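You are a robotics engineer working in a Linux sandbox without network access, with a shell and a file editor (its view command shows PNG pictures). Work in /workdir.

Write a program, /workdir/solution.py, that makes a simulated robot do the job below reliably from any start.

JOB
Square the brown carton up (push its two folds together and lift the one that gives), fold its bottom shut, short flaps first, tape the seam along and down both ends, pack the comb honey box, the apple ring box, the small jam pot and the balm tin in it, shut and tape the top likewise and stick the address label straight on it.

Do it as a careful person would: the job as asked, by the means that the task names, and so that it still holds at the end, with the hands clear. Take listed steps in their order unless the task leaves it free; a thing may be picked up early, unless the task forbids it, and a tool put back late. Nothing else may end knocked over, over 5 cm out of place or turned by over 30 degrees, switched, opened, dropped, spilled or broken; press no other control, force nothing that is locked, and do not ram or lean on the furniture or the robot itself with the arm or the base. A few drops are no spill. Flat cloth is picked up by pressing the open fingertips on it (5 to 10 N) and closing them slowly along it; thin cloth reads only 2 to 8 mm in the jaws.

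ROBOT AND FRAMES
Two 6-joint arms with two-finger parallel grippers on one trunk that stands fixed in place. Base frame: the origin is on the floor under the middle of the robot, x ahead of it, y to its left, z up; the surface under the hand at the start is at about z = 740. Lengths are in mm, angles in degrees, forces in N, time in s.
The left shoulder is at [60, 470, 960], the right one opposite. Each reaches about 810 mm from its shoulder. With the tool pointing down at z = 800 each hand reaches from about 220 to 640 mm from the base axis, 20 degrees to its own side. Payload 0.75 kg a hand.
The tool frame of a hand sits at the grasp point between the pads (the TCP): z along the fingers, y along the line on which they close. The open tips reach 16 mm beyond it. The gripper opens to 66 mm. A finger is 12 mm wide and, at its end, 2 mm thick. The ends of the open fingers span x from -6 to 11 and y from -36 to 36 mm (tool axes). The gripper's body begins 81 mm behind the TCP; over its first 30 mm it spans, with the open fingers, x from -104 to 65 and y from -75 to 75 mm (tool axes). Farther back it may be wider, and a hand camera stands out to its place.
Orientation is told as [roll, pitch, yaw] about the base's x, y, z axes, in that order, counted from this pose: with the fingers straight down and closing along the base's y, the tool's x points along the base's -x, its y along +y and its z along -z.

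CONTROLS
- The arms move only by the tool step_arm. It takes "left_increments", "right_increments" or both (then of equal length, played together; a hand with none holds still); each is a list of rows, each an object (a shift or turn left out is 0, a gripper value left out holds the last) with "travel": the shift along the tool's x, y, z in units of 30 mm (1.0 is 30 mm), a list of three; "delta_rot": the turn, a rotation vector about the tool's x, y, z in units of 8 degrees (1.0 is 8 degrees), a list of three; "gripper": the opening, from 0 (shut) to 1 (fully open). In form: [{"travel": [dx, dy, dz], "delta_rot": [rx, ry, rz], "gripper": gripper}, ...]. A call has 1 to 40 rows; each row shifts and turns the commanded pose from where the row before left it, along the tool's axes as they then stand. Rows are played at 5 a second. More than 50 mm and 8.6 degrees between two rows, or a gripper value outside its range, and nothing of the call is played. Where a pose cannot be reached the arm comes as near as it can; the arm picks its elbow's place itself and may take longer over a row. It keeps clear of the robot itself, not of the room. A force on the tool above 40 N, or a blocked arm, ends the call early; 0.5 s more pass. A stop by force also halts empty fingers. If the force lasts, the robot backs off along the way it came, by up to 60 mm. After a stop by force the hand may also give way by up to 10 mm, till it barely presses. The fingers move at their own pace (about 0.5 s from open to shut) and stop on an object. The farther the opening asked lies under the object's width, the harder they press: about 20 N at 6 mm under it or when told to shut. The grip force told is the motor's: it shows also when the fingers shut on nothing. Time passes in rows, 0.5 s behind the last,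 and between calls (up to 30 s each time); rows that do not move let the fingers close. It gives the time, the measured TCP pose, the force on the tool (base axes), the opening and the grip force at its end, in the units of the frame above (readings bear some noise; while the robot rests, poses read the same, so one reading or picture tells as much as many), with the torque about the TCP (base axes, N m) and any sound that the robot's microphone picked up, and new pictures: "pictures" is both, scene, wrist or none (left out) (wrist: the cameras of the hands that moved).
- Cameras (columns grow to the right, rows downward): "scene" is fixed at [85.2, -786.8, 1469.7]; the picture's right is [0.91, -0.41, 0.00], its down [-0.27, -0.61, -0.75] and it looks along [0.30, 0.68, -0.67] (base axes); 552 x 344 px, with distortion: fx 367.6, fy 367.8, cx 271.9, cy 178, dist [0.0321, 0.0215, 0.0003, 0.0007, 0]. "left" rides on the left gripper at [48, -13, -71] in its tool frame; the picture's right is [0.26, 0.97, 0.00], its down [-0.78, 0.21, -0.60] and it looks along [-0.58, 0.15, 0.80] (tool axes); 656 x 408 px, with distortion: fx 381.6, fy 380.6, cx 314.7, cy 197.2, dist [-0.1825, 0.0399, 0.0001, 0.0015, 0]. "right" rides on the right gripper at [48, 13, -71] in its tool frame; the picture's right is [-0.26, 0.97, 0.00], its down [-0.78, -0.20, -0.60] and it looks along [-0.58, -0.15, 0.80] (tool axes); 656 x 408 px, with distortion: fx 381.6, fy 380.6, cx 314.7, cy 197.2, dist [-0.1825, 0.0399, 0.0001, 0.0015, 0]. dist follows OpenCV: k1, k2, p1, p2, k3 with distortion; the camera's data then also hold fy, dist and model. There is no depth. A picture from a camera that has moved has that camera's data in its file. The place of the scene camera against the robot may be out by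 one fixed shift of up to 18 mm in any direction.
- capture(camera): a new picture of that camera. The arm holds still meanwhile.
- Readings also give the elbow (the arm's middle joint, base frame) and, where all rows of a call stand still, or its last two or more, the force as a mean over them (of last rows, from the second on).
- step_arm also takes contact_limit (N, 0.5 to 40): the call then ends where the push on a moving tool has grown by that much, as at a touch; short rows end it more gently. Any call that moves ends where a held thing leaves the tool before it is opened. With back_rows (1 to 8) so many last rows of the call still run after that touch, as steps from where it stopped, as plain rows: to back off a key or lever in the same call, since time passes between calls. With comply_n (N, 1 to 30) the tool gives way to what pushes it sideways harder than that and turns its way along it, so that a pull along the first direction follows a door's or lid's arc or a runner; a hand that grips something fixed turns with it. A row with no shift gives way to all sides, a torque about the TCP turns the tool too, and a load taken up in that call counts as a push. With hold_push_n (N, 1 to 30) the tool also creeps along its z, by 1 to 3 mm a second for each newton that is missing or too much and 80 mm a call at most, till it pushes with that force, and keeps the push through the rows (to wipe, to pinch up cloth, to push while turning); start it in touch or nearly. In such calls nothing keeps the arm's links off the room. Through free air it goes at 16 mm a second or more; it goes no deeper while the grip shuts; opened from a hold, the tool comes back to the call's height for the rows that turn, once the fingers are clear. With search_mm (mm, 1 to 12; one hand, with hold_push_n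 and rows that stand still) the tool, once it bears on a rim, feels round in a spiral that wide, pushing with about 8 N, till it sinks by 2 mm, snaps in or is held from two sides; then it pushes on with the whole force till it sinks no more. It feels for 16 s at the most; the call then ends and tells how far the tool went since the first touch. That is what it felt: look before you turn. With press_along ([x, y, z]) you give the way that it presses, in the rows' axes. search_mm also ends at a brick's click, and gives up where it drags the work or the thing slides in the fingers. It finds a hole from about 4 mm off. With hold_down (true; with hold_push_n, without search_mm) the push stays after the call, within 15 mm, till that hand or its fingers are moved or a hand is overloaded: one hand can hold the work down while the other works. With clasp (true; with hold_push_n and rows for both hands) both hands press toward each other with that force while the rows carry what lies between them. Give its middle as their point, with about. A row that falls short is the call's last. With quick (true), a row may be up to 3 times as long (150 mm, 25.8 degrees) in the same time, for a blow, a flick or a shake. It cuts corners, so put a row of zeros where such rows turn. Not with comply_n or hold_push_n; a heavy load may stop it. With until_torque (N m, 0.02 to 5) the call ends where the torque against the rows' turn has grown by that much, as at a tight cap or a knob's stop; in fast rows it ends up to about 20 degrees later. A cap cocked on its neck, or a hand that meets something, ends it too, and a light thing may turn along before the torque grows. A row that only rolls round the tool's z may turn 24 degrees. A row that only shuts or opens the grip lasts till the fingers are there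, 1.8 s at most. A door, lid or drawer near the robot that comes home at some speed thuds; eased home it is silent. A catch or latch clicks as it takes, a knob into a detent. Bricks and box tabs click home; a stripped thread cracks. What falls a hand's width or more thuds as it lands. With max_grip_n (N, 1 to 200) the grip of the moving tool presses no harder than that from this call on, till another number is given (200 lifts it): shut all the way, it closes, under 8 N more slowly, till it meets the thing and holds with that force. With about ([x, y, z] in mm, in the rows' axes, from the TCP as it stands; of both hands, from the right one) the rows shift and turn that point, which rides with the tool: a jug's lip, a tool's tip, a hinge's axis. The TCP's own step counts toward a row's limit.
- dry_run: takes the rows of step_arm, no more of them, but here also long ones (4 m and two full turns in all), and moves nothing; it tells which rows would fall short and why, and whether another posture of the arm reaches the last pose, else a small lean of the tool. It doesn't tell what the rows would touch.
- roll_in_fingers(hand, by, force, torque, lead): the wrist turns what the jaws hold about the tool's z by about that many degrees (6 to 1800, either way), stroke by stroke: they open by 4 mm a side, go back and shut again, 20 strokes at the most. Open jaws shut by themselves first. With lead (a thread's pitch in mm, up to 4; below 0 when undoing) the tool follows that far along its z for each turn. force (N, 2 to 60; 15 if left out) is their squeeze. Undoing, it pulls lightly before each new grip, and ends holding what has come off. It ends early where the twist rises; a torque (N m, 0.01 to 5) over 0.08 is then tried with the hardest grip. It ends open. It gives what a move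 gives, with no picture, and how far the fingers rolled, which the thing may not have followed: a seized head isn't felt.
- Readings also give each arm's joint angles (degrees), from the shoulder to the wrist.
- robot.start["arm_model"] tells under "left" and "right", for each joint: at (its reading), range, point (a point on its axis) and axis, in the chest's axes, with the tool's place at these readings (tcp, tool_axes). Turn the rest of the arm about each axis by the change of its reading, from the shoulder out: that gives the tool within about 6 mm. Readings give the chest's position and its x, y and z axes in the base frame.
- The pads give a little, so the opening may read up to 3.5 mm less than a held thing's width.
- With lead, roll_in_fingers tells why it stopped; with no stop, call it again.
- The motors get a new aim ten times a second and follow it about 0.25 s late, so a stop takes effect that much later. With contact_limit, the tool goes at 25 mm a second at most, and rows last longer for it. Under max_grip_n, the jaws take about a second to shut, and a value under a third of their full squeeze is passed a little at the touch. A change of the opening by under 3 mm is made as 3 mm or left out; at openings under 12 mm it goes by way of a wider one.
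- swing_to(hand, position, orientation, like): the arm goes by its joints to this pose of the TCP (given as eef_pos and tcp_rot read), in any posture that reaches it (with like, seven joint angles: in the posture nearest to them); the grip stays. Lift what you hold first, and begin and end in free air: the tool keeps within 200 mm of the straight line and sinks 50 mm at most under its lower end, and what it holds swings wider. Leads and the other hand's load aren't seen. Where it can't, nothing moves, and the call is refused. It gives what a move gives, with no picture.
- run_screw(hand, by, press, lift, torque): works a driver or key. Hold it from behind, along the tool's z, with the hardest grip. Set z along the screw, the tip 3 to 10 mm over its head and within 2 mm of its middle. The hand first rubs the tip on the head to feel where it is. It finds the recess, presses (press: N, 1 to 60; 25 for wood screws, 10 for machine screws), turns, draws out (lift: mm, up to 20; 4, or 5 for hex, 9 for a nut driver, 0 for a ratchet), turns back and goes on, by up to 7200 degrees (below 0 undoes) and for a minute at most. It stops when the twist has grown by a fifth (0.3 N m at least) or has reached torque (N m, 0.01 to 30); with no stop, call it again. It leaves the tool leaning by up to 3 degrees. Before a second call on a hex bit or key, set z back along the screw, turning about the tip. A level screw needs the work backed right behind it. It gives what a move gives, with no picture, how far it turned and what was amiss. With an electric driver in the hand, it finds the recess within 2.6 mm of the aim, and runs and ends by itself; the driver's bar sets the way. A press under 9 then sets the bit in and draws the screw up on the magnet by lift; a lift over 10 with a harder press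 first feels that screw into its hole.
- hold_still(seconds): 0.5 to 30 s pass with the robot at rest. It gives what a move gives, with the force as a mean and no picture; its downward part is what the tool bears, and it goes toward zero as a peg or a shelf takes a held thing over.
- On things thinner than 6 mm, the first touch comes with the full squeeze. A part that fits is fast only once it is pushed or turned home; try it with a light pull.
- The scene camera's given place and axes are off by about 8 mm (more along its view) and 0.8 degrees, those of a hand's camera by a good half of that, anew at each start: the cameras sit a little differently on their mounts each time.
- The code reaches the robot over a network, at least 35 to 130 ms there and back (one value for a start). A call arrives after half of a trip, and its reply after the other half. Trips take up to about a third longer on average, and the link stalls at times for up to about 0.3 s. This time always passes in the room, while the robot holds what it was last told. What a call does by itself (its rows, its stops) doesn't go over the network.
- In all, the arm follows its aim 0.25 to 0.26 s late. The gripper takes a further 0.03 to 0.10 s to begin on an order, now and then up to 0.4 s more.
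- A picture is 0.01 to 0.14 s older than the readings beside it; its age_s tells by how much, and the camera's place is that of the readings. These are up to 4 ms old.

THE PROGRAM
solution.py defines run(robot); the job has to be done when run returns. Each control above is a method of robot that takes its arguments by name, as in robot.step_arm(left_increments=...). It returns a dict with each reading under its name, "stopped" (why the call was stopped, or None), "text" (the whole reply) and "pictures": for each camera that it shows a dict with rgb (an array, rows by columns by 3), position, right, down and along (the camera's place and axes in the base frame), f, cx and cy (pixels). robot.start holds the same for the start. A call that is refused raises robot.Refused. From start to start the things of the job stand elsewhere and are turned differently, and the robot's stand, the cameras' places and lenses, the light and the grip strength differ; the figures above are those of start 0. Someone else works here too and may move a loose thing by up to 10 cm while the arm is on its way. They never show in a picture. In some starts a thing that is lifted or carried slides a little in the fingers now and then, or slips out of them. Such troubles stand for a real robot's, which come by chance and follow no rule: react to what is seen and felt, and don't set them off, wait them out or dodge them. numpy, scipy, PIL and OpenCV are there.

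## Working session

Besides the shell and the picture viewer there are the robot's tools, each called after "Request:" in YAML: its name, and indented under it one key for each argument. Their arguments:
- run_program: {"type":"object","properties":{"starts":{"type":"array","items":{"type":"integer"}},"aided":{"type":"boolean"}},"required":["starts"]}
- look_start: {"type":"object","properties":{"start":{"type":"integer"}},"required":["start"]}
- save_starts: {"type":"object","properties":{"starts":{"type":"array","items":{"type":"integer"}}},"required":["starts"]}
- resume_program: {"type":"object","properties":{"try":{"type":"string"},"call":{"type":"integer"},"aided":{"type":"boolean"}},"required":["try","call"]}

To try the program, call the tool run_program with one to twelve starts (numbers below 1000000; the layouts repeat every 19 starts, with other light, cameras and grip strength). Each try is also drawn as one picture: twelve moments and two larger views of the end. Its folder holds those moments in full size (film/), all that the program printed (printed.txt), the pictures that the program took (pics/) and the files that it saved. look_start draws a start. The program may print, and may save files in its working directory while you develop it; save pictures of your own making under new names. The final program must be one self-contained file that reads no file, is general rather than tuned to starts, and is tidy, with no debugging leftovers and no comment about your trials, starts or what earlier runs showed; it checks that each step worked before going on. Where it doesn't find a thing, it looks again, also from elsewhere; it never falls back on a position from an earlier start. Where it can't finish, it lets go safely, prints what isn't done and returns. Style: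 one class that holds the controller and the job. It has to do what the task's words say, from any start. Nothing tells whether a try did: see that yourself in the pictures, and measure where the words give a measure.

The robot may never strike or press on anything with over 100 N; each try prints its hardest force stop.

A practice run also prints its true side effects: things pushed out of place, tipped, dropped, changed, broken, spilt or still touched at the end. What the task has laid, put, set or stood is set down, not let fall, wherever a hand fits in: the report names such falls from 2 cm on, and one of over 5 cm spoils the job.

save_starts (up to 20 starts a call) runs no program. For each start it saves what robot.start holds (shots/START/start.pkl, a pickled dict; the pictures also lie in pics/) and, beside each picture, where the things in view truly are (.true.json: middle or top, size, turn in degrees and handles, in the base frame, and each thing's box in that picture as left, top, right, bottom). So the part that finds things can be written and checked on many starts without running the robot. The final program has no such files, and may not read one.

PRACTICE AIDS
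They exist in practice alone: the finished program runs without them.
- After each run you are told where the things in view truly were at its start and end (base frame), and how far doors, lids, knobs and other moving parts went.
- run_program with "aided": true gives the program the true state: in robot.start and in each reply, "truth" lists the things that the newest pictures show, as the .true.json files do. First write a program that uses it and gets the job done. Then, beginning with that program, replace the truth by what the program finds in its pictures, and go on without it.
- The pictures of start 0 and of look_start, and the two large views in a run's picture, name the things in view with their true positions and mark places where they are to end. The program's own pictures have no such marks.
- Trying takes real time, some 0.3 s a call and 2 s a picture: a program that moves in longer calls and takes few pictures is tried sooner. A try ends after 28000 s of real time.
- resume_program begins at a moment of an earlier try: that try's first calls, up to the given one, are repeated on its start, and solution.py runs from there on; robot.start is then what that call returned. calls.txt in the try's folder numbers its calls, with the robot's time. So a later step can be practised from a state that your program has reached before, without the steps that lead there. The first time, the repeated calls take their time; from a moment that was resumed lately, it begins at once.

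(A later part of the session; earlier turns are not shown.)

View /workdir/runs/043_start18/film.png

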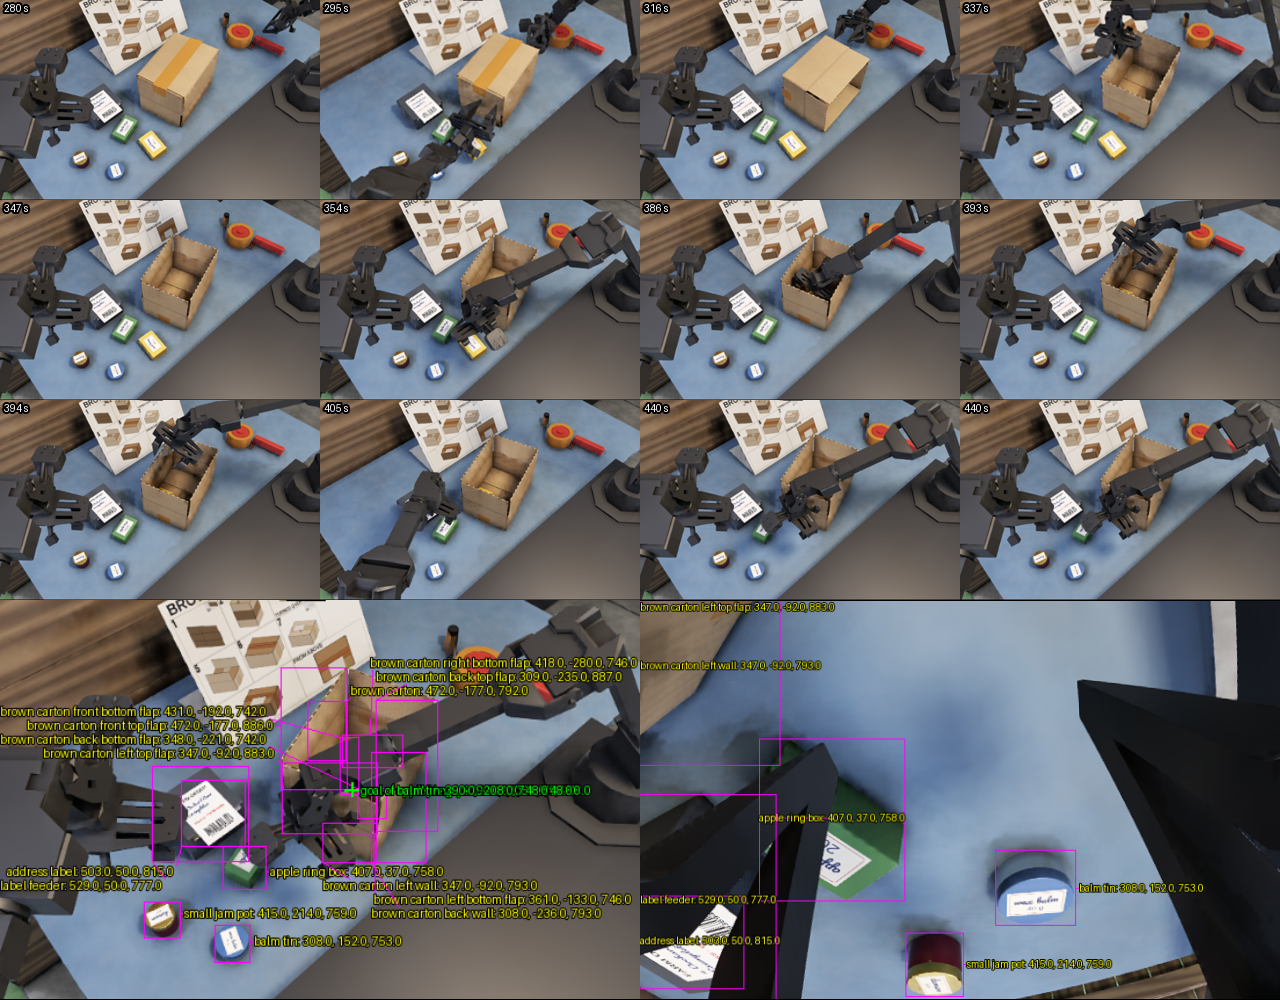

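```bash
cd /workdir; cat src/a_head.py src/b_motion.py src/c_camera.py
```

```text
"""Square a carton up, tape its bottom, pack it, tape its top and label it.

Lengths are in mm and angles in degrees. Poses are true poses in the base frame: the errors of the joint
readings and of the camera mounts are measured on the flat carton first and taken out from then on.
"""
import re
from types import SimpleNamespace

import cv2
import numpy as np
from scipy.spatial.transform import Rotation

HANDS = ('left', 'right')
X, Y, Z = np.eye(3)
TABLE = 740.
OPEN = 66.
WORK_YAW, LYING_YAW = -70., -80.
LENGTH, WIDTH, FLAP, CARD = 240., 170., 85., 4.
JOINT_RANGE = np.array([[-175, 175], [-104, 70], [2, 178], [-175, 175], [-105, 126], [-175, 175]])
SURVEY = {
    'left': [(39, 21, 55, 11, 113, 28), (40, 10, 89, 18, 94, 23), (23, 47, 66, 79, 89, 50), (35, -7, 129, 95, 52, 33),
             (71, 18, 94, -15, 22, 146), (69, 22, 78, -18, 66, -21), (48, 15, 94, 5, 30, -105), (29, 33, 78, 45, 59, -151)],
    'right': [(24, 7, 76, 13, 113, 12), (-5, 3, 92, -11, 105, -19), (-50, 8, 128, 55, 96, 49), (13, 24, 88, 33, 80, 124),
              (40, -3, 106, 2, 91, 9), (-2, 26, 86, 25, 103, -68), (27, 2, 111, 5, 55, -143), (-42, -12, 138, 32, 73, -136)]}
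REST = {'left': (45, -5, 90, 0, 80, 0), 'right': (20, -12, 92, 0, 85, 0)}
JOINT_WEIGHT = np.array([1, 1, .8, .4, .5, .25])
GRIPPER_BALLS = [(0, -54, -94, 25), (0, 54, -94, 25), (0, 0, -105, 34), (40, 0, -95, 28), (-80, 0, -106, 29),
                 (-42, 0, -118, 26), (0, 0, -150, 38), (0, 0, -200, 42)]
TOOL_DOWN = np.diag([-1., 1., -1.])
TOOL_IN_WRIST = np.array([[0, 0, 1.], [0, 1, 0], [-1, 0, 0]])
GOODS = {'comb honey box': (85, 56, 30), 'apple ring box': (88, 52, 36), 'small jam pot': (48, 48, 39), 'balm tin': (54, 54, 26)}
ROLLER = np.array([141.5, -50.5, 0])
GUN_BALLS = [(38, 33, 0, 38), (14, 12, 0, 38), (62, 12, 0, 38), (38, -18, 0, 38), (92, -22, 0, 35), (120, -38, 0, 32), (141, -50, 0, 28),
             (-70, -17, 0, 20), (-105, -17, 0, 20), (-140, -17, 0, 20)]
GUN_GRIP = np.array([-51.5, -17, -5]), TOOL_DOWN @ Rotation.from_euler('y', -36, degrees=True).as_matrix()


def vec(*values):
    return np.array(values, float)


def unit(v):
    return np.asarray(v, float) / np.linalg.norm(v)


def cos(degrees):
    return np.cos(np.radians(degrees))


def sin(degrees):
    return np.sin(np.radians(degrees))


def turn(axis, degrees):
    """Rotation matrix about a unit axis."""
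    return cv2.Rodrigues(np.asarray(axis, float) * np.radians(degrees))[0]


def turn_vector(rotation):
    return np.degrees(Rotation.from_matrix(rotation).as_rotvec())


def frame(z, x=None, y=None):
    """Axes with the given z and an x or y as near to the given one as can be."""
    z = unit(z)
    y = unit(np.cross(z, np.cross(y, z) if x is None else x))
    return np.column_stack([np.cross(y, z), y, z])


def wrap(degrees, period=360.):
    return (degrees + period / 2) % period - period / 2


def shoulder(hand):
    return vec(60, 470 if hand == 'left' else -470, 960)


def forward(hand, q):
    """Tool position and axes for six joint angles."""
    side = -1 if hand == 'left' else 1
    upper = turn(Z, side * q[0]) @ turn(Y, q[1])
    lower = upper @ turn(Y, q[2] - 90)
    wrist = lower @ turn(X, side * q[3]) @ turn(Y, q[4]) @ turn(X, side * q[5])
    return shoulder(hand) + upper @ vec(59.5, 0, 300) + 300 * lower[:, 0] + 200 * wrist[:, 0], wrist @ TOOL_IN_WRIST


def inverse(hand, position, axes, like=None):
    """Joint angles for a tool pose, in the posture nearest to like; None beyond reach."""
    side = -1 if hand == 'left' else 1
    wrist = position - 200 * axes[:, 2] - shoulder(hand)
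    out, span, upper = np.hypot(*wrist[:2]), np.linalg.norm(wrist), np.hypot(59.5, 300)
    if span > upper + 299:
        return None
    heading = np.degrees(np.arctan2(wrist[1], wrist[0]))
    lean = np.arctan2(out, wrist[2]) - np.arccos((upper ** 2 + span ** 2 - 300 ** 2) / (2 * upper * span))
    dip = np.degrees(np.arctan2(upper * np.cos(lean) - wrist[2], out - upper * np.sin(lean)))
    lift = np.degrees(lean - np.arctan2(59.5, 300))
    m = (turn(Z, heading) @ turn(Y, dip)).T @ axes @ TOOL_IN_WRIST.T
    roll, bend, spin = np.degrees([np.arctan2(m[1, 0], -m[2, 0]), np.arccos(np.clip(m[0, 0], -1, 1)),
                                   np.arctan2(m[0, 1], m[0, 2])])
    arm = side * heading, lift, dip + 90 - lift
    postures = [vec(*arm, side * roll, bend, side * spin),
                vec(*arm, wrap(side * roll + 180), -bend, wrap(side * spin + 180))]
    return postures[0] if like is None else min(postures, key=lambda q: np.abs(q - like).sum())


def joint_margin(q):
    return -np.inf if q is None else np.minimum(q - JOINT_RANGE[:, 0], JOINT_RANGE[:, 1] - q).min()


def block(xs, ys, zs):
    """The corners of a box."""
    return np.array([(x, y, z) for x in xs for y in ys for z in zs], float)


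def blend(first, second, share):
    """Axes that lie part of the way between two others."""
    return first @ turn(turn_vector(first.T @ second), share)


def pointing(heading, pitch, roll=0.):
    """Tool axes that point along a heading and dip by pitch; without roll the jaws lie level and the camera hangs below."""
    return turn(Z, heading) @ turn(Y, pitch) @ TOOL_IN_WRIST @ turn(Z, roll)


def ski(point, normal, heading, opening, overlap):
    """The pose that lays the fingers' flat side on a point, facing against normal, with the ends overlap past it."""
    along = turn(Z, heading) @ X
    axes = frame(along - Z * (along @ normal) / normal[2], x=-normal) @ turn(Y, 11.5)
    return tip(point, axes, opening, (8 + .2 * overlap, 0, 17 - overlap))


def tip(point, axes, opening=None, at=(3, 0, 17)):
    """The pose that puts a spot of the tool, by default the fingers' ends, at a point."""
    return point - axes @ vec(*at), axes, opening


class CartonJob:
    """The controller of both arms and the job that they do."""

    def __init__(self, robot):
        self.robot = robot
        self.reading = dict(robot.start)
        self.offset = {hand: np.zeros(6) for hand in HANDS}
        self.mount_error = {name: np.zeros(6) for name in HANDS + ('scene',)}
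        self.balance = {name: np.ones(3) for name in self.mount_error}
        self.stand = self.boxes([block((-300, 150), (-620, 620), (700, 805)), block((-160, -40), (-60, 60), (800, 1800))])
        self.load = {hand: [] for hand in HANDS}
        self.mount, self.things, self.goods, self.in_hand = {}, {}, {}, None
        self.aim, self.goal, self.drift, self.trim = {}, {}, {}, {}
        for hand in HANDS:
            self.restart_aim(hand)
            position, axes = self.read_pose(hand)
            picture = robot.start['pictures'][hand]
            self.mount[hand] = axes.T @ (picture['position'] - position), axes.T @ self.picture_axes(picture)

    # ---------------------------------------------------------------- moving the arms

    def read_pose(self, hand):
        axes = Rotation.from_euler('xyz', self.reading[hand + '_tcp_rot'], degrees=True).as_matrix() @ TOOL_DOWN
        return vec(*self.reading[hand + '_eef_pos']), axes

    def read_joints(self, hand):
        rounded = vec(*self.reading[hand + '_joint angles'])[[0, 1, 3, 4, 5, 6]]
        fine = inverse(hand, *self.read_pose(hand), rounded)
        return rounded if fine is None or np.abs(fine - rounded).max() > .2 else (fine + rounded) / 2

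    def pose(self, hand):
        """Where the tool truly is."""
        return forward(hand, self.read_joints(hand) + self.offset[hand])

    def goal_pose(self, hand):
        return forward(hand, self.goal[hand] + self.offset[hand])

    def force(self, hand):
        return vec(*self.reading[hand + '_ft_force'])

    def opening(self, hand):
        return self.reading[hand + '_grip_width']

    def restart_aim(self, hand):
        """The robot's commanded pose is the measured one, as it is after a stop."""
        self.aim[hand] = self.read_pose(hand)
        self.goal[hand] = self.read_joints(hand)
        self.drift[hand] = np.zeros(6)
        self.trim[hand] = np.zeros(6)

    def anchor(self, hand):
        """Tell the arm to stay where it is."""
        self.restart_aim(hand)
        self.command(hand, *forward(hand, self.goal[hand] + self.lead(hand, self.goal[hand], 0)))

    def command(self, hand, position, axes):
        """Give an arm its commanded pose as an absolute one, so that it is known again after a stop."""
        angles = Rotation.from_matrix(axes @ TOOL_DOWN).as_euler('xyz', degrees=True)
        try:
            self.reading.update(self.robot.swing_to(hand=hand, position=position.tolist(), orientation=angles.tolist(),
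                                                    like=self.reading[hand + '_joint angles']))
            self.aim[hand] = position, axes
        except self.robot.Refused:
            self.restart_aim(hand)

    def lead(self, hand, q, drift):
        """How far the command has to be ahead of the joints to make up for their sag and friction."""
        position, axes = forward(hand, q)
        reach = np.hypot(*(position - 130 * axes[:, 2] - shoulder(hand))[:2])
        ahead = vec(.17, .2 + .0019 * reach, .42, .28, .26, .25) * drift - vec(0, .0026 * reach, .55, -.1, -.1, 0)
        if hand == 'right' and self.in_hand:
            weight = (30 * X - self.in_hand[0]) @ self.in_hand[1]
            heights = [(p + r @ weight)[2] for p, r in (forward(hand, q + nudge) for nudge in np.eye(6))]
            ahead += vec(0, .06, .05, .27, .2, .2) * (heights - (position + axes @ weight)[2])
        return ahead

    def play(self, tracks, pictures='none', **options):
        """Play rows of (joint goal, opening) for one or both hands, leading sag and friction. True if not stopped."""
        aims = {hand: [] for hand in tracks}
        for hand, track in tracks.items():
            goal, drift, trim = self.goal[hand], self.drift[hand], self.trim[hand]
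            for q, opening in track:
                drift = np.clip(drift + (q - goal) / .25, -1, 1)
                trim = trim * np.exp(-np.abs(q - goal).max() / 25)
                goal = q
                aims[hand].append((*forward(hand, q + trim + self.lead(hand, q, drift)), opening, (goal, drift, trim)))
        rows = []
        last = {hand: self.aim[hand] for hand in tracks}
        for step in zip(*aims.values()):
            step = dict(zip(aims, step))
            shift = {hand: step[hand][0] - last[hand][0] for hand in step}
            swing = {hand: turn_vector(last[hand][1].T @ step[hand][1]) for hand in step}
            parts = int(max(max(np.linalg.norm(shift[hand]) / 49, np.linalg.norm(swing[hand]) / 8.5) for hand in step)) + 1
            for _ in range(parts):
                rows.append({})
                for hand, (_, _, opening, state) in step.items():
                    position, axes = last[hand]
                    row = {'travel': (axes.T @ shift[hand] / parts / 30).tolist(), 'delta_rot': (swing[hand] / parts / 8).tolist()}
                    if opening is not None:
                        row['gripper'] = float(opening / OPEN)
                    last[hand] = position + shift[hand] / parts, axes @ turn(swing[hand], 1 / parts)
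                    rows[-1][hand] = row, last[hand], state
        while rows:
            increments = {hand + '_increments': [row[hand][0] for row in rows[:40]] for hand in tracks}
            self.reading.update(self.robot.step_arm(pictures='none' if rows[40:] else pictures, **increments, **options))
            slipped = re.search(r'row (\d+).*held thing', self.reading['stopped'] or '')
            if not slipped and (self.reading['stopped'] or 'out of reach' in self.reading['text']):
                for hand in HANDS if self.reading['stopped'] else tracks:
                    self.anchor(hand)
                return False
            played = max(1, min(int(slipped[1]) if slipped else 40, len(rows)))
            for hand in tracks:
                _, self.aim[hand], (self.goal[hand], self.drift[hand], self.trim[hand]) = rows[played - 1][hand]
            for hand in HANDS if slipped else ():
                self.command(hand, *self.aim[hand])
            rows = rows[played:]
        return True

    def eased(self, hand, track, rest):
        """A track that slows down before its end and then rests."""
        before, (last, opening) = track[-2][0] if len(track) > 1 else self.goal[hand], track[-1]
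        return track[:-1] + [(before + share * (last - before), opening) for share in (.6, .88)] + track[-1:] * (1 + rest)

    def move(self, left=None, right=None, speed=150., spin=36., rest=0, **options):
        """Move in straight lines through waypoints (position, axes[, opening]); both hands keep in step."""
        ways = {hand: way if isinstance(way, list) else [way] for hand, way in zip(HANDS, (left, right)) if way is not None}
        tracks = {hand: [] for hand in ways}
        here = {hand: self.goal_pose(hand) for hand in ways}
        for index in range(max(map(len, ways.values()))):
            legs = {}
            for hand, way in ways.items():
                position, axes, opening = (*way[min(index, len(way) - 1)], None)[:3]
                position = here[hand][0] if position is None else position
                axes = here[hand][1] if axes is None else axes
                legs[hand] = position - here[hand][0], turn_vector(here[hand][1].T @ axes), opening
            count = int(5 * max(max(np.linalg.norm(shift) / speed, np.linalg.norm(swing) / spin)
                                for shift, swing, _ in legs.values()) - 1e-6) + 1
            for hand, (shift, swing, opening) in legs.items():
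                position, axes = here[hand]
                for share in np.arange(1, count + 1) / count:
                    here[hand] = position + share * shift, axes @ turn(swing, share)
                    before = (tracks[hand][-1][0] if tracks[hand] else self.goal[hand]) + self.offset[hand]
                    q = inverse(hand, *here[hand], before)
                    if joint_margin(q) < 0 or np.abs(q - before).max() > 70:
                        raise RuntimeError(f'the {hand} arm cannot reach {here[hand][0].round()}')
                    tracks[hand].append((q - self.offset[hand], opening))
        return self.play({hand: self.eased(hand, track, rest) for hand, track in tracks.items()}, **options)

    def move_both(self, pairs, **options):
        return self.move(*map(list, zip(*pairs)), **options)

    def shift(self, hand, by, opening=None, **options):
        return self.move(**{hand: (self.goal_pose(hand)[0] + by, None, opening)}, **options)

    def grip(self, hand, opening, **options):
        return self.play({hand: [(self.goal[hand], opening)] * 5}, **options)

    def move_joints(self, left=None, right=None, opening=None, rest=0, speed=220., **options):
        """Move by the joints through lists of true joint angles."""
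        ways = {hand: np.atleast_2d(way) - self.offset[hand] for hand, way in zip(HANDS, (left, right)) if way is not None}
        tracks = {hand: [] for hand in ways}
        here = {hand: self.goal[hand] for hand in ways}
        for index in range(max(map(len, ways.values()))):
            legs = {hand: way[min(index, len(way) - 1)] - here[hand] for hand, way in ways.items()}
            count = 1
            for hand, leg in legs.items():
                poses = [forward(hand, here[hand] + leg * share) for share in np.linspace(0, 1, 11)]
                for (p0, r0), (p1, r1) in zip(poses, poses[1:]):
                    count = max(count, int(50 * np.linalg.norm(p1 - p0) / speed) + 1,
                                int(50 * np.linalg.norm(turn_vector(r0.T @ r1)) / 40) + 1, int(np.abs(leg).max() / 14) + 1)
            for hand, leg in legs.items():
                tracks[hand] += [(here[hand] + leg * share, opening) for share in np.arange(1, count + 1) / count]
                here[hand] = here[hand] + leg
        return self.play({hand: self.eased(hand, track, rest) for hand, track in tracks.items()}, **options)

    def settle(self, *hands, tolerance=1.5):
        """Trim the commands till the tools rest within tolerance of their goals."""
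        for _ in range(3):
            off = [hand for hand in hands if np.linalg.norm(self.pose(hand)[0] - self.goal_pose(hand)[0]) > tolerance]
            if not off:
                return
            for hand in off:
                error = self.goal[hand] - self.read_joints(hand)
                error[np.abs(error) < vec(.08, .08, .1, .3, .3, .6)] = 0
                sliding = self.drift[hand] * np.sign(error) > .9
                self.trim[hand] = self.trim[hand] + .8 * error * sliding
                self.drift[hand] = np.where(error == 0, self.drift[hand], np.sign(error))
            self.play({hand: [(self.goal[hand], None)] * 3 for hand in off})

    # ---------------------------------------------------------------- cameras

    @staticmethod
    def picture_axes(picture):
        u, _, vt = np.linalg.svd(np.column_stack([picture['right'], picture['down'], picture['along']]))
        return u @ vt

    def look(self, *names):
        """New shots from the named cameras, with the arms at rest."""
        hands = [name for name in names if name in HANDS]
        if hands:
            self.play({hand: [(self.goal[hand], None)] for hand in hands}, pictures='both' if 'scene' in names else 'wrist')
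        else:
            self.reading.update(self.robot.capture(camera='scene'))
        return [self.shot(name) for name in names]

    def shot(self, name):
        """The newest picture of a camera, with what is needed to place it."""
        return self.develop(name, self.reading['pictures'][name], {hand: self.read_joints(hand) for hand in HANDS},
                            {hand: self.opening(hand) for hand in HANDS})

    def develop(self, name, picture, joints, openings):
        """Take the lens distortion out of a picture and work out its colours."""
        height, width = picture['rgb'].shape[:2]
        size = (width, height) if name == 'scene' else (width + 100, height + 60)
        shot = SimpleNamespace(name=name, joints=joints, openings=openings, focal=picture['f'], middle=vec(*size) / 2,
                               given=(vec(*picture['position']), self.picture_axes(picture)))
        lens = np.array([[picture['f'], 0, picture['cx']], [0, picture['fy'], picture['cy']], [0, 0, 1]])
        pinhole = np.array([[shot.focal, 0, shot.middle[0]], [0, shot.focal, shot.middle[1]], [0, 0, 1]])
        columns, rows = cv2.initUndistortRectifyMap(lens, vec(*picture['dist']), None, pinhole, size, cv2.CV_32FC1)
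        shot.inside = (columns > 1) & (columns < width - 2) & (rows > 1) & (rows < height - 2)
        shot.raw = cv2.GaussianBlur(cv2.remap(picture['rgb'].astype(np.float32), columns, rows, cv2.INTER_LINEAR), (0, 0), .6)
        self.tint(self.place(shot))
        shot.seen = self.unhidden(shot)
        return shot

    def tint(self, shot):
        """Take the camera's colour cast out of a shot."""
        shot.rgb = shot.raw * self.balance[shot.name].astype(np.float32)
        red, green, blue = cv2.split(shot.rgb)
        shot.light = (red + green + blue) / 3
        shot.warm = (red - blue) / (red + blue + 20)
        shot.green = (2 * green - red - blue) / (2 * green + red + blue + 40)

    def balance_colours(self, shots):
        """Set a camera's gains so that the table, the bluest large area before the robot, always has the same hue."""
        grid = np.stack(np.meshgrid(np.arange(260, 560, 6.), np.arange(-550, 300, 6.), [TABLE]), axis=-1)[:, :, 0]
        colours = np.vstack([self.sample(shot.raw, self.project(shot, grid))[self.sample(shot.seen, self.project(shot, grid)) > .99]
                             for shot in shots])
        colours = colours[(colours.mean(axis=1) > 50) & (colours.max(axis=1) < 250)]
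        if len(colours) > 300:
            colours = colours[np.argsort(colours[:, 0] / colours[:, 2])]
            table = np.median(colours[len(colours) // 20:len(colours) // 3], axis=0)
            self.balance[shots[0].name] = np.clip(vec(.87, 1, 1.14) * table[1] / table, .85, 1.15)
        for shot in shots:
            self.tint(shot)

    def place(self, shot):
        """Give a shot its camera's true place."""
        error = self.mount_error[shot.name]
        if shot.name == 'scene':
            shot.eye, shot.axes = shot.given[0] + error[:3], turn(error[3:], 1) @ shot.given[1]
        else:
            position, axes = forward(shot.name, shot.joints[shot.name] + self.offset[shot.name])
            shot.eye = position + axes @ (self.mount[shot.name][0] + error[:3])
            shot.axes = axes @ turn(error[3:], 1) @ self.mount[shot.name][1]
        return shot

    @staticmethod
    def project(shot, points):
        local = (points - shot.eye) @ shot.axes
        return shot.middle + shot.focal * local[..., :2] / np.maximum(local[..., 2:], 5)

    @staticmethod
    def on_plane(shot, pixels, point, normal=Z):
        """Where the rays through these pixels meet a plane."""
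        flat = (np.asarray(pixels, float) - shot.middle) / shot.focal
        rays = np.concatenate([flat, np.ones_like(flat[..., :1])], axis=-1) @ shot.axes.T
        return shot.eye + rays * ((point - shot.eye) @ normal / (rays @ normal))[..., None]

    @staticmethod
    def sample(image, pixels):
        pixels = pixels.astype(np.float32)
        return cv2.remap(image.astype(np.float32), pixels[..., 0], pixels[..., 1], cv2.INTER_LINEAR)

    def outline(self, shot, solids):
        """The pixels that convex solids cover."""
        mask = np.zeros(shot.light.shape, np.uint8)
        for solid in solids:
            depth = (solid - shot.eye) @ shot.axes[:, 2] - 12
            front, behind = solid[depth > 0], solid[depth <= 0]
            if len(front):
                share = depth[depth > 0, None] / (depth[depth > 0, None] - depth[None, depth <= 0])
                cut = (front[:, None] + share[..., None] * (behind[None] - front[:, None])).reshape(-1, 3)
                pixels = self.project(shot, np.vstack([front, cut]))
                cv2.fillConvexPoly(mask, cv2.convexHull(np.round(pixels * 4).astype(np.int32)), 1, shift=2)
        return mask
```

```bash
cd /workdir; cat src/d_fit.py src/e_room.py src/e_survey.py src/f_open.py
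```

```text
    # ---------------------------------------------------------------- fitting shapes to pictures

    def hand_solids(self, hand, joints, opening):
        """The two fingers and the body of a gripper."""
        position, axes = forward(hand, joints + self.offset[hand])
        finger = np.vstack([block((-3, 8), (0, 2), [18.5]), block((-26, 21), (0, 30), [-45]), block((-26, 21), (0, 30), [-66])])
        solids = [(finger + Y * opening / 2) * (1, side, 1) for side in (-1, 1)]
        solids += [block((-27, 27), (-76, 76), (-66, -100)), block((-104, 65), (-32, 32), (-70, -140)), block((-32, 32), (-32, 32), (-100, -240))]
        return [position + solid @ axes.T for solid in solids]

    def unhidden(self, shot, margin=9):
        """The pixels of a shot that no gripper covers."""
        solids = []
        for hand in HANDS:
            parts = self.hand_solids(hand, shot.joints[hand], shot.openings[hand])
            solids += parts[:2] if hand == shot.name else parts
        hidden = self.outline(shot, solids)
        return shot.inside & (cv2.distanceTransform(1 - hidden, cv2.DIST_L2, 3) > (3 if shot.name == 'scene' else margin))

    def rim_samples(self, shot, solids, spacing):
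        """Spots along the joint outline of convex solids, as pairs of corners, shares between them and outward normals."""
        covered = self.outline(shot, solids)
        spots, base = [], 0
        for solid in solids:
            pixels = self.project(shot, solid)
            depth = (solid - shot.eye) @ shot.axes[:, 2]
            ring = cv2.convexHull(pixels.astype(np.float32), returnPoints=False).ravel()
            for a, b in zip(ring, np.roll(ring, -1)):
                along = pixels[b] - pixels[a]
                length = np.linalg.norm(along)
                if length > 2 and min(depth[a], depth[b]) > 20:
                    count = int(min(length, 600) / spacing) + 1
                    spots += [(base + a, base + b, (i + .5) / count, along[1] / length, -along[0] / length) for i in range(count)]
            base += len(solid)
        spots = np.array(spots).reshape(-1, 5)
        if not len(spots):
            return spots
        outside = self.spot_pixels(shot, np.vstack(solids), spots) + 3.5 * spots[:, 3:]
        return spots[(self.sample(1 - covered, outside[None])[0] > .9)]

    def spot_pixels(self, shot, corners, spots):
        first, second = corners[spots[:, 0].astype(int)], corners[spots[:, 1].astype(int)]
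        return self.project(shot, first + spots[:, 2:3] * (second - first))

    def match_rim(self, shot, solids, paint, reach, spacing=9.):
        """Find, along the normals of the outline, where the painted region truly ends."""
        inner, outer, contrast = paint
        spots = self.rim_samples(shot, solids, spacing)
        if not len(spots):
            return spots, np.zeros((0, 2)), 0
        pixels = self.spot_pixels(shot, np.vstack(solids), spots)
        steps = np.arange(-reach - 4, reach + 4.1, .5)
        line = pixels[:, None] + steps[:, None] * spots[:, None, 3:]
        inner, outer, contrast, seen = (self.sample(image, line) for image in (inner, outer, contrast, shot.seen))

        def shifted(rows, by):
            return rows[:, 8 + by:rows.shape[1] - 8 + by]

        strength = np.abs(shifted(contrast, -2) - shifted(contrast, 2))
        fits = (shifted(inner, -7) > .5) & (shifted(outer, 7) > .5) & (np.minimum(shifted(seen, -8), shifted(seen, 8)) > .99)
        best = np.argmax(strength * fits * np.exp(-.5 * (steps[8:-8] / reach) ** 2), axis=1)
        index = np.arange(len(spots))
        best = np.clip(best, 1, strength.shape[1] - 2)
        before, peak, after = (strength[index, best + k] for k in (-1, 0, 1))
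        found = steps[8:-8][best] + .5 * np.clip(.5 * (before - after) / np.minimum(before - 2 * peak + after, -1e-6), -1, 1)
        good = fits[index, best] & (peak > 6)
        return spots[good], (pixels + found[:, None] * spots[:, 3:])[good], int((seen[:, len(steps) // 2] > .99).sum())

    def fit(self, shots, build, start, spread, paint, reaches=(20, 10, 5, 3), spacing=9.):
        """Adjust the numbers of a shape till its outline lies on the edges in the shots.

        build turns the numbers into solids; spread tells how far each may stray from start. Gives the numbers,
        the count of outline spots that agree and the count of those in view.
        """
        numbers, start, spread = np.array(start, float), np.array(start, float), np.array(spread, float)
        paints = [paint(shot) for shot in shots]
        agree = in_view = 0
        for reach in reaches:
            solids = build(numbers)
            matches = [self.match_rim(shot, solids, colours, reach, spacing) for shot, colours in zip(shots, paints)]
            in_view = sum(count for _, _, count in matches)

            def misses(values):
                corners = np.vstack(build(values))
                return np.concatenate([((self.spot_pixels(shot, corners, spots) - pixels) * spots[:, 3:]).sum(axis=1)
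                                       for shot, (spots, pixels, _) in zip(shots, matches)])

            miss = misses(numbers)
            slopes = np.column_stack([(misses(numbers + .01 * nudge) - miss) / .01 for nudge in np.eye(len(numbers))])
            step = np.zeros(len(numbers))
            for scale in (reach / 2, reach / 3, reach / 5, reach / 6, reach / 6):
                weight = 1 / (1 + ((miss + slopes @ step) / max(scale, .7)) ** 2) / max(2, reach / 2) ** 2
                step = -np.linalg.solve(slopes.T @ (slopes * weight[:, None]) + np.diag(spread ** -2),
                                        slopes.T @ (weight * miss) + (numbers - start) / spread ** 2)
            numbers += step
            agree = int((np.abs(miss + slopes @ step) < 2).sum())
        build(numbers)
        return numbers, agree, in_view

    # ---------------------------------------------------------------- the carton's shape

    @staticmethod
    def carton_solids(middle, axes, square=90., flaps=np.zeros((2, 4))):
        """Walls and flaps. The carton's x runs left to right, y bottom to top, z from its front wall to its back wall.

        flaps holds the bottom's and the top's angles in the order front, right, back, left.
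        """
        side = WIDTH * vec(cos(square), 0, sin(square))
        left, right = -(LENGTH * X + side) / 2, (LENGTH * X - side) / 2
        ring = [left, right, right + side, left + side, left]
        solids = []
        for wall, (a, b) in enumerate(zip(ring, ring[1:])):
            half, along = np.linalg.norm(b - a) / 2, unit(b - a)
            out = vec(along[2], 0, -along[0])
            height = 47. if wall % 2 else 51.
            centre = (a + b + CARD * out) / 2
            solids.append(centre + block((-half, half), (-height, height), (-CARD / 2, CARD / 2)) @ [along, Y, out])
            for end, angle in zip((-Y, Y), np.radians(flaps[:, wall])):
                away, face = end * np.cos(angle) - out * np.sin(angle), out * np.cos(angle) + end * np.sin(angle)
                solids.append(centre + height * end + block((3 - half, half - 3), (0, FLAP), (-CARD / 2, CARD / 2)) @ [along, away, face])
        return [middle + solid @ axes.T for solid in solids]

    def lying_carton(self, x, y, yaw, square=2., flaps=np.zeros((2, 4))):
        middle = vec(x, y, TABLE + 3.5) + turn(Z, yaw) @ vec(cos(square), 0, sin(square)) * WIDTH / 2
        return self.carton_solids(middle, turn(Z, yaw), square, flaps)

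    @staticmethod
    def card_on_table(shot):
        return (shot.warm > .11) & (shot.warm < .55), shot.warm < -.07, shot.rgb[..., 0] - shot.rgb[..., 2]

    def find_flat_carton(self, shots):
        """A rough place and turn of the flat carton: where the most card and the least table fall inside its outline."""
        xs, ys = np.arange(0, 900, 6.), np.arange(-800, 500, 6.)
        grid = np.stack(np.meshgrid(xs, ys, [TABLE + 10], indexing='ij'), axis=-1)[:, :, 0]
        votes, weights = 0., 0.
        for shot in shots:
            card, table, _ = self.card_on_table(shot)
            pixels = self.project(shot, grid)
            nearness = (400 / np.linalg.norm(grid - shot.eye, axis=2)) ** 2 * ((grid - shot.eye) @ shot.axes[:, 2] > 50)
            votes = votes + nearness * self.sample((card * 1. - table) * shot.seen, pixels)
            weights = weights + nearness * self.sample((card | table) * shot.seen, pixels)
        votes = (votes / (weights + .3)).astype(np.float32)
        cells = np.stack(np.meshgrid(*[np.arange(-50, 51) * 6.] * 2, indexing='ij'), axis=-1)
        best = -np.inf, None
        for yaw in range(-170, -9, 3):
            beyond = (np.abs(cells @ turn(Z, yaw)[:2, :2]) - ((LENGTH + WIDTH) / 2, 135)).max(axis=2)
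            score = cv2.filter2D(votes, -1, ((beyond < 0) - .7 * ((beyond >= 0) & (beyond < 35))).astype(np.float32), borderType=cv2.BORDER_CONSTANT)
            i, j = np.unravel_index(score.argmax(), score.shape)
            if score[i, j] > best[0]:
                best = score[i, j], vec(*(vec(xs[i], ys[j]) - turn(Z, yaw)[:2, 0] * WIDTH / 2), yaw)
        return best[1]

    def fit_mount(self, shots):
        """Place a hand camera on its gripper by the outline of the open fingers, which is the same in all its shots."""
        hand, fingers = shots[0].name, SimpleNamespace(**vars(shots[0]))
        fingers.light = np.sort([shot.raw.max(axis=2) for shot in shots], axis=0)[-2]
        rows, columns = np.indices(fingers.light.shape)
        fingers.seen = fingers.inside & (rows < 330) & (np.abs(columns - fingers.middle[0]) < 255)
        tip = np.vstack([block((-2, 7.9), (0, 1.8), [17]), block((-17.7, 16.9), (4.2, 20.5), [-27])]) + Y * OPEN / 2

        def build(error):
            fingers.eye, fingers.axes = self.mount[hand][0] + error[:3], turn(error[3:], 1) @ self.mount[hand][1]
            return [tip, tip * (1, -1, 1)]

        error, agree, in_view = self.fit([fingers], build, np.zeros(6), [5] * 3 + [.3] * 3,
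                                         lambda shot: (shot.light < 125, shot.light > 135, shot.light), (45, 30, 18, 12, 8, 5, 3), 3.)
        return (error, [.8] * 3 + [.4] * 3) if agree > .6 * in_view else (np.zeros(6), [4.] * 3 + [.4] * 3)

    def calibrate(self, shots):
        """Fit the joint offsets and camera mounts together with the flat carton. Gives its place, or None."""
        def build(numbers):
            for index, hand in enumerate(HANDS):
                self.offset[hand], self.mount_error[hand] = numbers[3 + 12 * index:][:12].reshape(2, 6).copy()
            self.mount_error['scene'] = numbers[27:].copy()
            for shot in shots:
                self.place(shot)
            return self.lying_carton(*numbers[:3])

        start, spread = [], [100, 100, 20]
        for name in self.balance:
            own = [shot for shot in shots if shot.name == name]
            self.balance_colours(own)
            if name in HANDS:
                self.mount_error[name], doubt = self.fit_mount(own)
                start += [0] * 6 + list(self.mount_error[name])
                spread += [2.] * 6 + doubt
        for shot in shots:
            shot.seen = self.unhidden(self.place(shot))
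        start = np.r_[self.find_flat_carton(shots), start, np.zeros(6)]
        numbers, agree, in_view = self.fit(shots, build, start, spread + [12.] * 3 + [.8] * 3, self.card_on_table,
                                           (60, 45, 30, 20, 12, 8, 5, 3, 3))
        self.quality = agree, in_view
        return numbers[:3] if agree > 400 and agree > .5 * in_view else None

    # ---------------------------------------------------------------- keeping clear of things

    def arm_balls(self, hand, q, opening):
        """Balls (x, y, z, radius) that cover an arm: its fingers (the first eight), the rest of it, and its load."""
        position, axes = forward(hand, q)
        balls = [(3, side * (opening / 2 + out), z, radius) for side in (-1, 1)
                 for out, z, radius in ((2, 11, 7), (5, -8, 12), (11, -32, 19), (12, -60, 22))]
        balls = np.array(balls + GRIPPER_BALLS + self.load[hand], float)
        balls[:, :3] = position + balls[:, :3] @ axes.T
        elbow = shoulder(hand) + turn(Z, (-1 if hand == 'left' else 1) * q[0]) @ turn(Y, q[1]) @ vec(59.5, 0, 300)
        forearm = np.linspace(position - 200 * axes[:, 2], elbow, 6)[1:]
        return np.vstack([balls[:16], np.column_stack([forearm, np.full(5, 40.)]), balls[16:]])

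    @staticmethod
    def boxes(solids):
        """Middles, axes and half sizes of boxes that are given by their corners."""
        solids = np.array(solids).reshape(-1, 8, 3)
        edges = (solids[:, [4, 2, 1]] - solids[:, :1]).transpose(0, 2, 1)
        sizes = np.linalg.norm(edges, axis=1)
        return solids.mean(axis=1), edges / sizes[:, None], sizes / 2

    @staticmethod
    def gap(balls, boxes):
        """The least distance between balls and boxes."""
        middles, axes, halves = boxes
        beyond = np.abs((balls[None, :, :3] - middles[:, None]) @ axes) - halves[:, None]
        return (np.linalg.norm(np.maximum(beyond, 0), axis=2) + np.minimum(beyond.max(axis=2), 0) - balls[:, 3]).min(initial=np.inf)

    def obstacles(self, *leave_out):
        return self.boxes([solid for name, solids in self.things.items() if name not in leave_out for solid in solids])

    def room(self, q, balls, obstacles, other=None):
        """The least room, in mm or degrees, to the joints' ends, the robot's stand, the table, things and the other arm."""
        least = min(joint_margin(q) - 3, q[2] - 22, q[4] - 10, self.gap(balls, self.stand) - 38, self.gap(balls, obstacles),
                    (balls[8:21, 2] - balls[8:21, 3]).min() - TABLE - 5)
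        if other is not None:
            apart = np.linalg.norm(balls[:, None, :3] - other[None, :, :3], axis=2) - balls[:, 3:] - other[:, 3]
            least = min(least, apart.min() - 20)
        return least

    def leeway(self, left=None, right=None, touch=()):
        """The least room along poses (position, axes[, opening]). The fingers and their load may touch the named things."""
        ways = {hand: way if isinstance(way, list) else [way] for hand, way in zip(HANDS, (left, right)) if way is not None}
        others, touched = self.obstacles(*touch), self.obstacles(*(set(self.things) - set(touch)))
        least, before = np.inf, {}
        for index in range(max(map(len, ways.values()))):
            other = None
            for hand, way in ways.items():
                position, axes, opening = (*way[min(index, len(way) - 1)], None)[:3]
                q = inverse(hand, position, axes)
                if q is None or np.abs(q - before.get(hand, q)).max() > 100:
                    return -1000. + index
                balls = self.arm_balls(hand, q, self.opening(hand) if opening is None else opening)
                least = min(least, self.room(q, balls, others, other), self.gap(balls[8:21], touched))
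                before[hand], other = q, balls
        return least

    def travel(self, hand, position, axes, opening=None, **options):
        """Take an arm through free air to a pose, by the shortest of many ways that keeps clear of everything."""
        start, goal = self.goal[hand] + self.offset[hand], inverse(hand, position, axes)
        if joint_margin(goal) < 0:
            raise RuntimeError(f'the {hand} arm cannot reach {position.round()}')
        width = max(self.opening(hand), opening or 0)
        partner = HANDS[hand == 'left']
        other = self.arm_balls(partner, self.goal[partner] + self.offset[partner], self.opening(partner))
        obstacles, legs = self.obstacles(), {}

        def room(q):
            balls = self.arm_balls(hand, q, width)
            return min(self.room(q, balls, obstacles, other), (balls[:, 2] - balls[:, 3]).min() - TABLE)

        def leg(a, b):
            key = a.tobytes(), b.tobytes()
            if key not in legs:
                steps = np.linspace(a, b, int(np.abs((b - a) * JOINT_WEIGHT).max() / 2.5) + 3)
                legs[key] = min(room(q) - min(12, ends + 1.5 * min(np.abs(q - start).max(), np.abs(q - goal).max())) for q in steps)
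            return legs[key]

        def detours(q):
            place, turned = forward(hand, q)
            home = unit((shoulder(hand) - place) * (1, 1, 0))
            shifts = [Z * 50, Z * 120, Z * 190, -60 * turned[:, 2], Z * 90 - 70 * turned[:, 2], Z * 70 + home * 90, Z * 150 + home * 130]
            return [[]] + [[q] for q in (inverse(hand, place + shift, turned) for shift in shifts) if joint_margin(q) > 3]

        ends = min(room(start), room(goal)) - 2
        ways = [[start, *first, *middle, *last, goal] for first in detours(start) for last in detours(goal)
                for middle in ([], [vec(*REST[hand])], [np.r_[REST[hand][:3], (start + goal)[3:] / 2]])]
        ways.sort(key=lambda way: np.abs(np.diff(way, axis=0) * JOINT_WEIGHT).sum() + 5 * len(way))
        for shortfall in (0, -6):
            for way in ways:
                if all(leg(a, b) >= shortfall for a, b in zip(way, way[1:])):
                    return self.move_joints(**{hand: way[1:]}, opening=opening, **options)
        raise RuntimeError(f'the {hand} arm finds no free way to {position.round()}')

    def park(self, *hands):
        for hand in hands:
            self.travel(hand, *forward(hand, REST[hand]))

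    # ---------------------------------------------------------------- looking the table over

    def survey(self):
        """Look at the table from many sides. Gives the shots."""
        shots = []
        for index, (left, right) in enumerate(zip(SURVEY['left'], SURVEY['right'])):
            scene = index in (1, 7)
            self.move_joints(left, right, opening=OPEN, rest=2, pictures='both' if scene else 'wrist')
            shots += [self.shot(name) for name in HANDS + ('scene',) * scene]
        return shots

    # ---------------------------------------------------------------- opening the flat carton

    def open_carton(self, x, y, yaw):
        """Push the two folds together, the left one held down, and lift the right one over in an arc."""
        along = turn(Z, yaw) @ X

        def at(side, out, up, lean):
            axes = frame(along * side * sin(lean) - Z * cos(lean), x=along * side)
            return tip(vec(x, y, TABLE + up) + out * along, axes, 50, (8, 0, 17))

        def arc(angle):
            early = max(0, 1 - angle / 60)
            return at(1, 8 * early - 118, 1, 19.5), at(-1, 120 + 170 * cos(angle) + 3.6 * sin(angle) - 14 * early, 170 * sin(angle) - 4, 5 - 1.5 * early)

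        for hand, pose in zip(HANDS, (at(1, -128, 90, 19.5), at(-1, 300, 90, 3.5))):
            self.travel(hand, *pose)
        self.move(at(1, -128, 25, 19.5), at(-1, 300, 25, 3.5), rest=1)
        self.settle(*HANDS)
        self.move(at(1, -128, 1, 19.5), at(-1, 300, 2, 3.5), speed=40)
        self.settle(*HANDS, tolerance=1)
        self.move(at(1, -110, 1, 19.5), at(-1, 276, 2, 3.5), speed=20, pictures='both')
        self.move_both([arc(angle) for angle in (6, 12, 18, 24)], speed=25, pictures='both')
        self.move_both([arc(angle) for angle in (32, 45, 60, 75, 90, 100)], speed=40, rest=3, pictures='both')
        self.move((self.goal_pose('left')[0] + 30 * Z - 22 * along, None), (self.goal_pose('right')[0] + 50 * Z + 15 * along, None), speed=40)
        self.move((self.goal_pose('left')[0] + 130 * Z - 60 * along, None), (self.goal_pose('right')[0] + 60 * Z + 60 * along, None))
```

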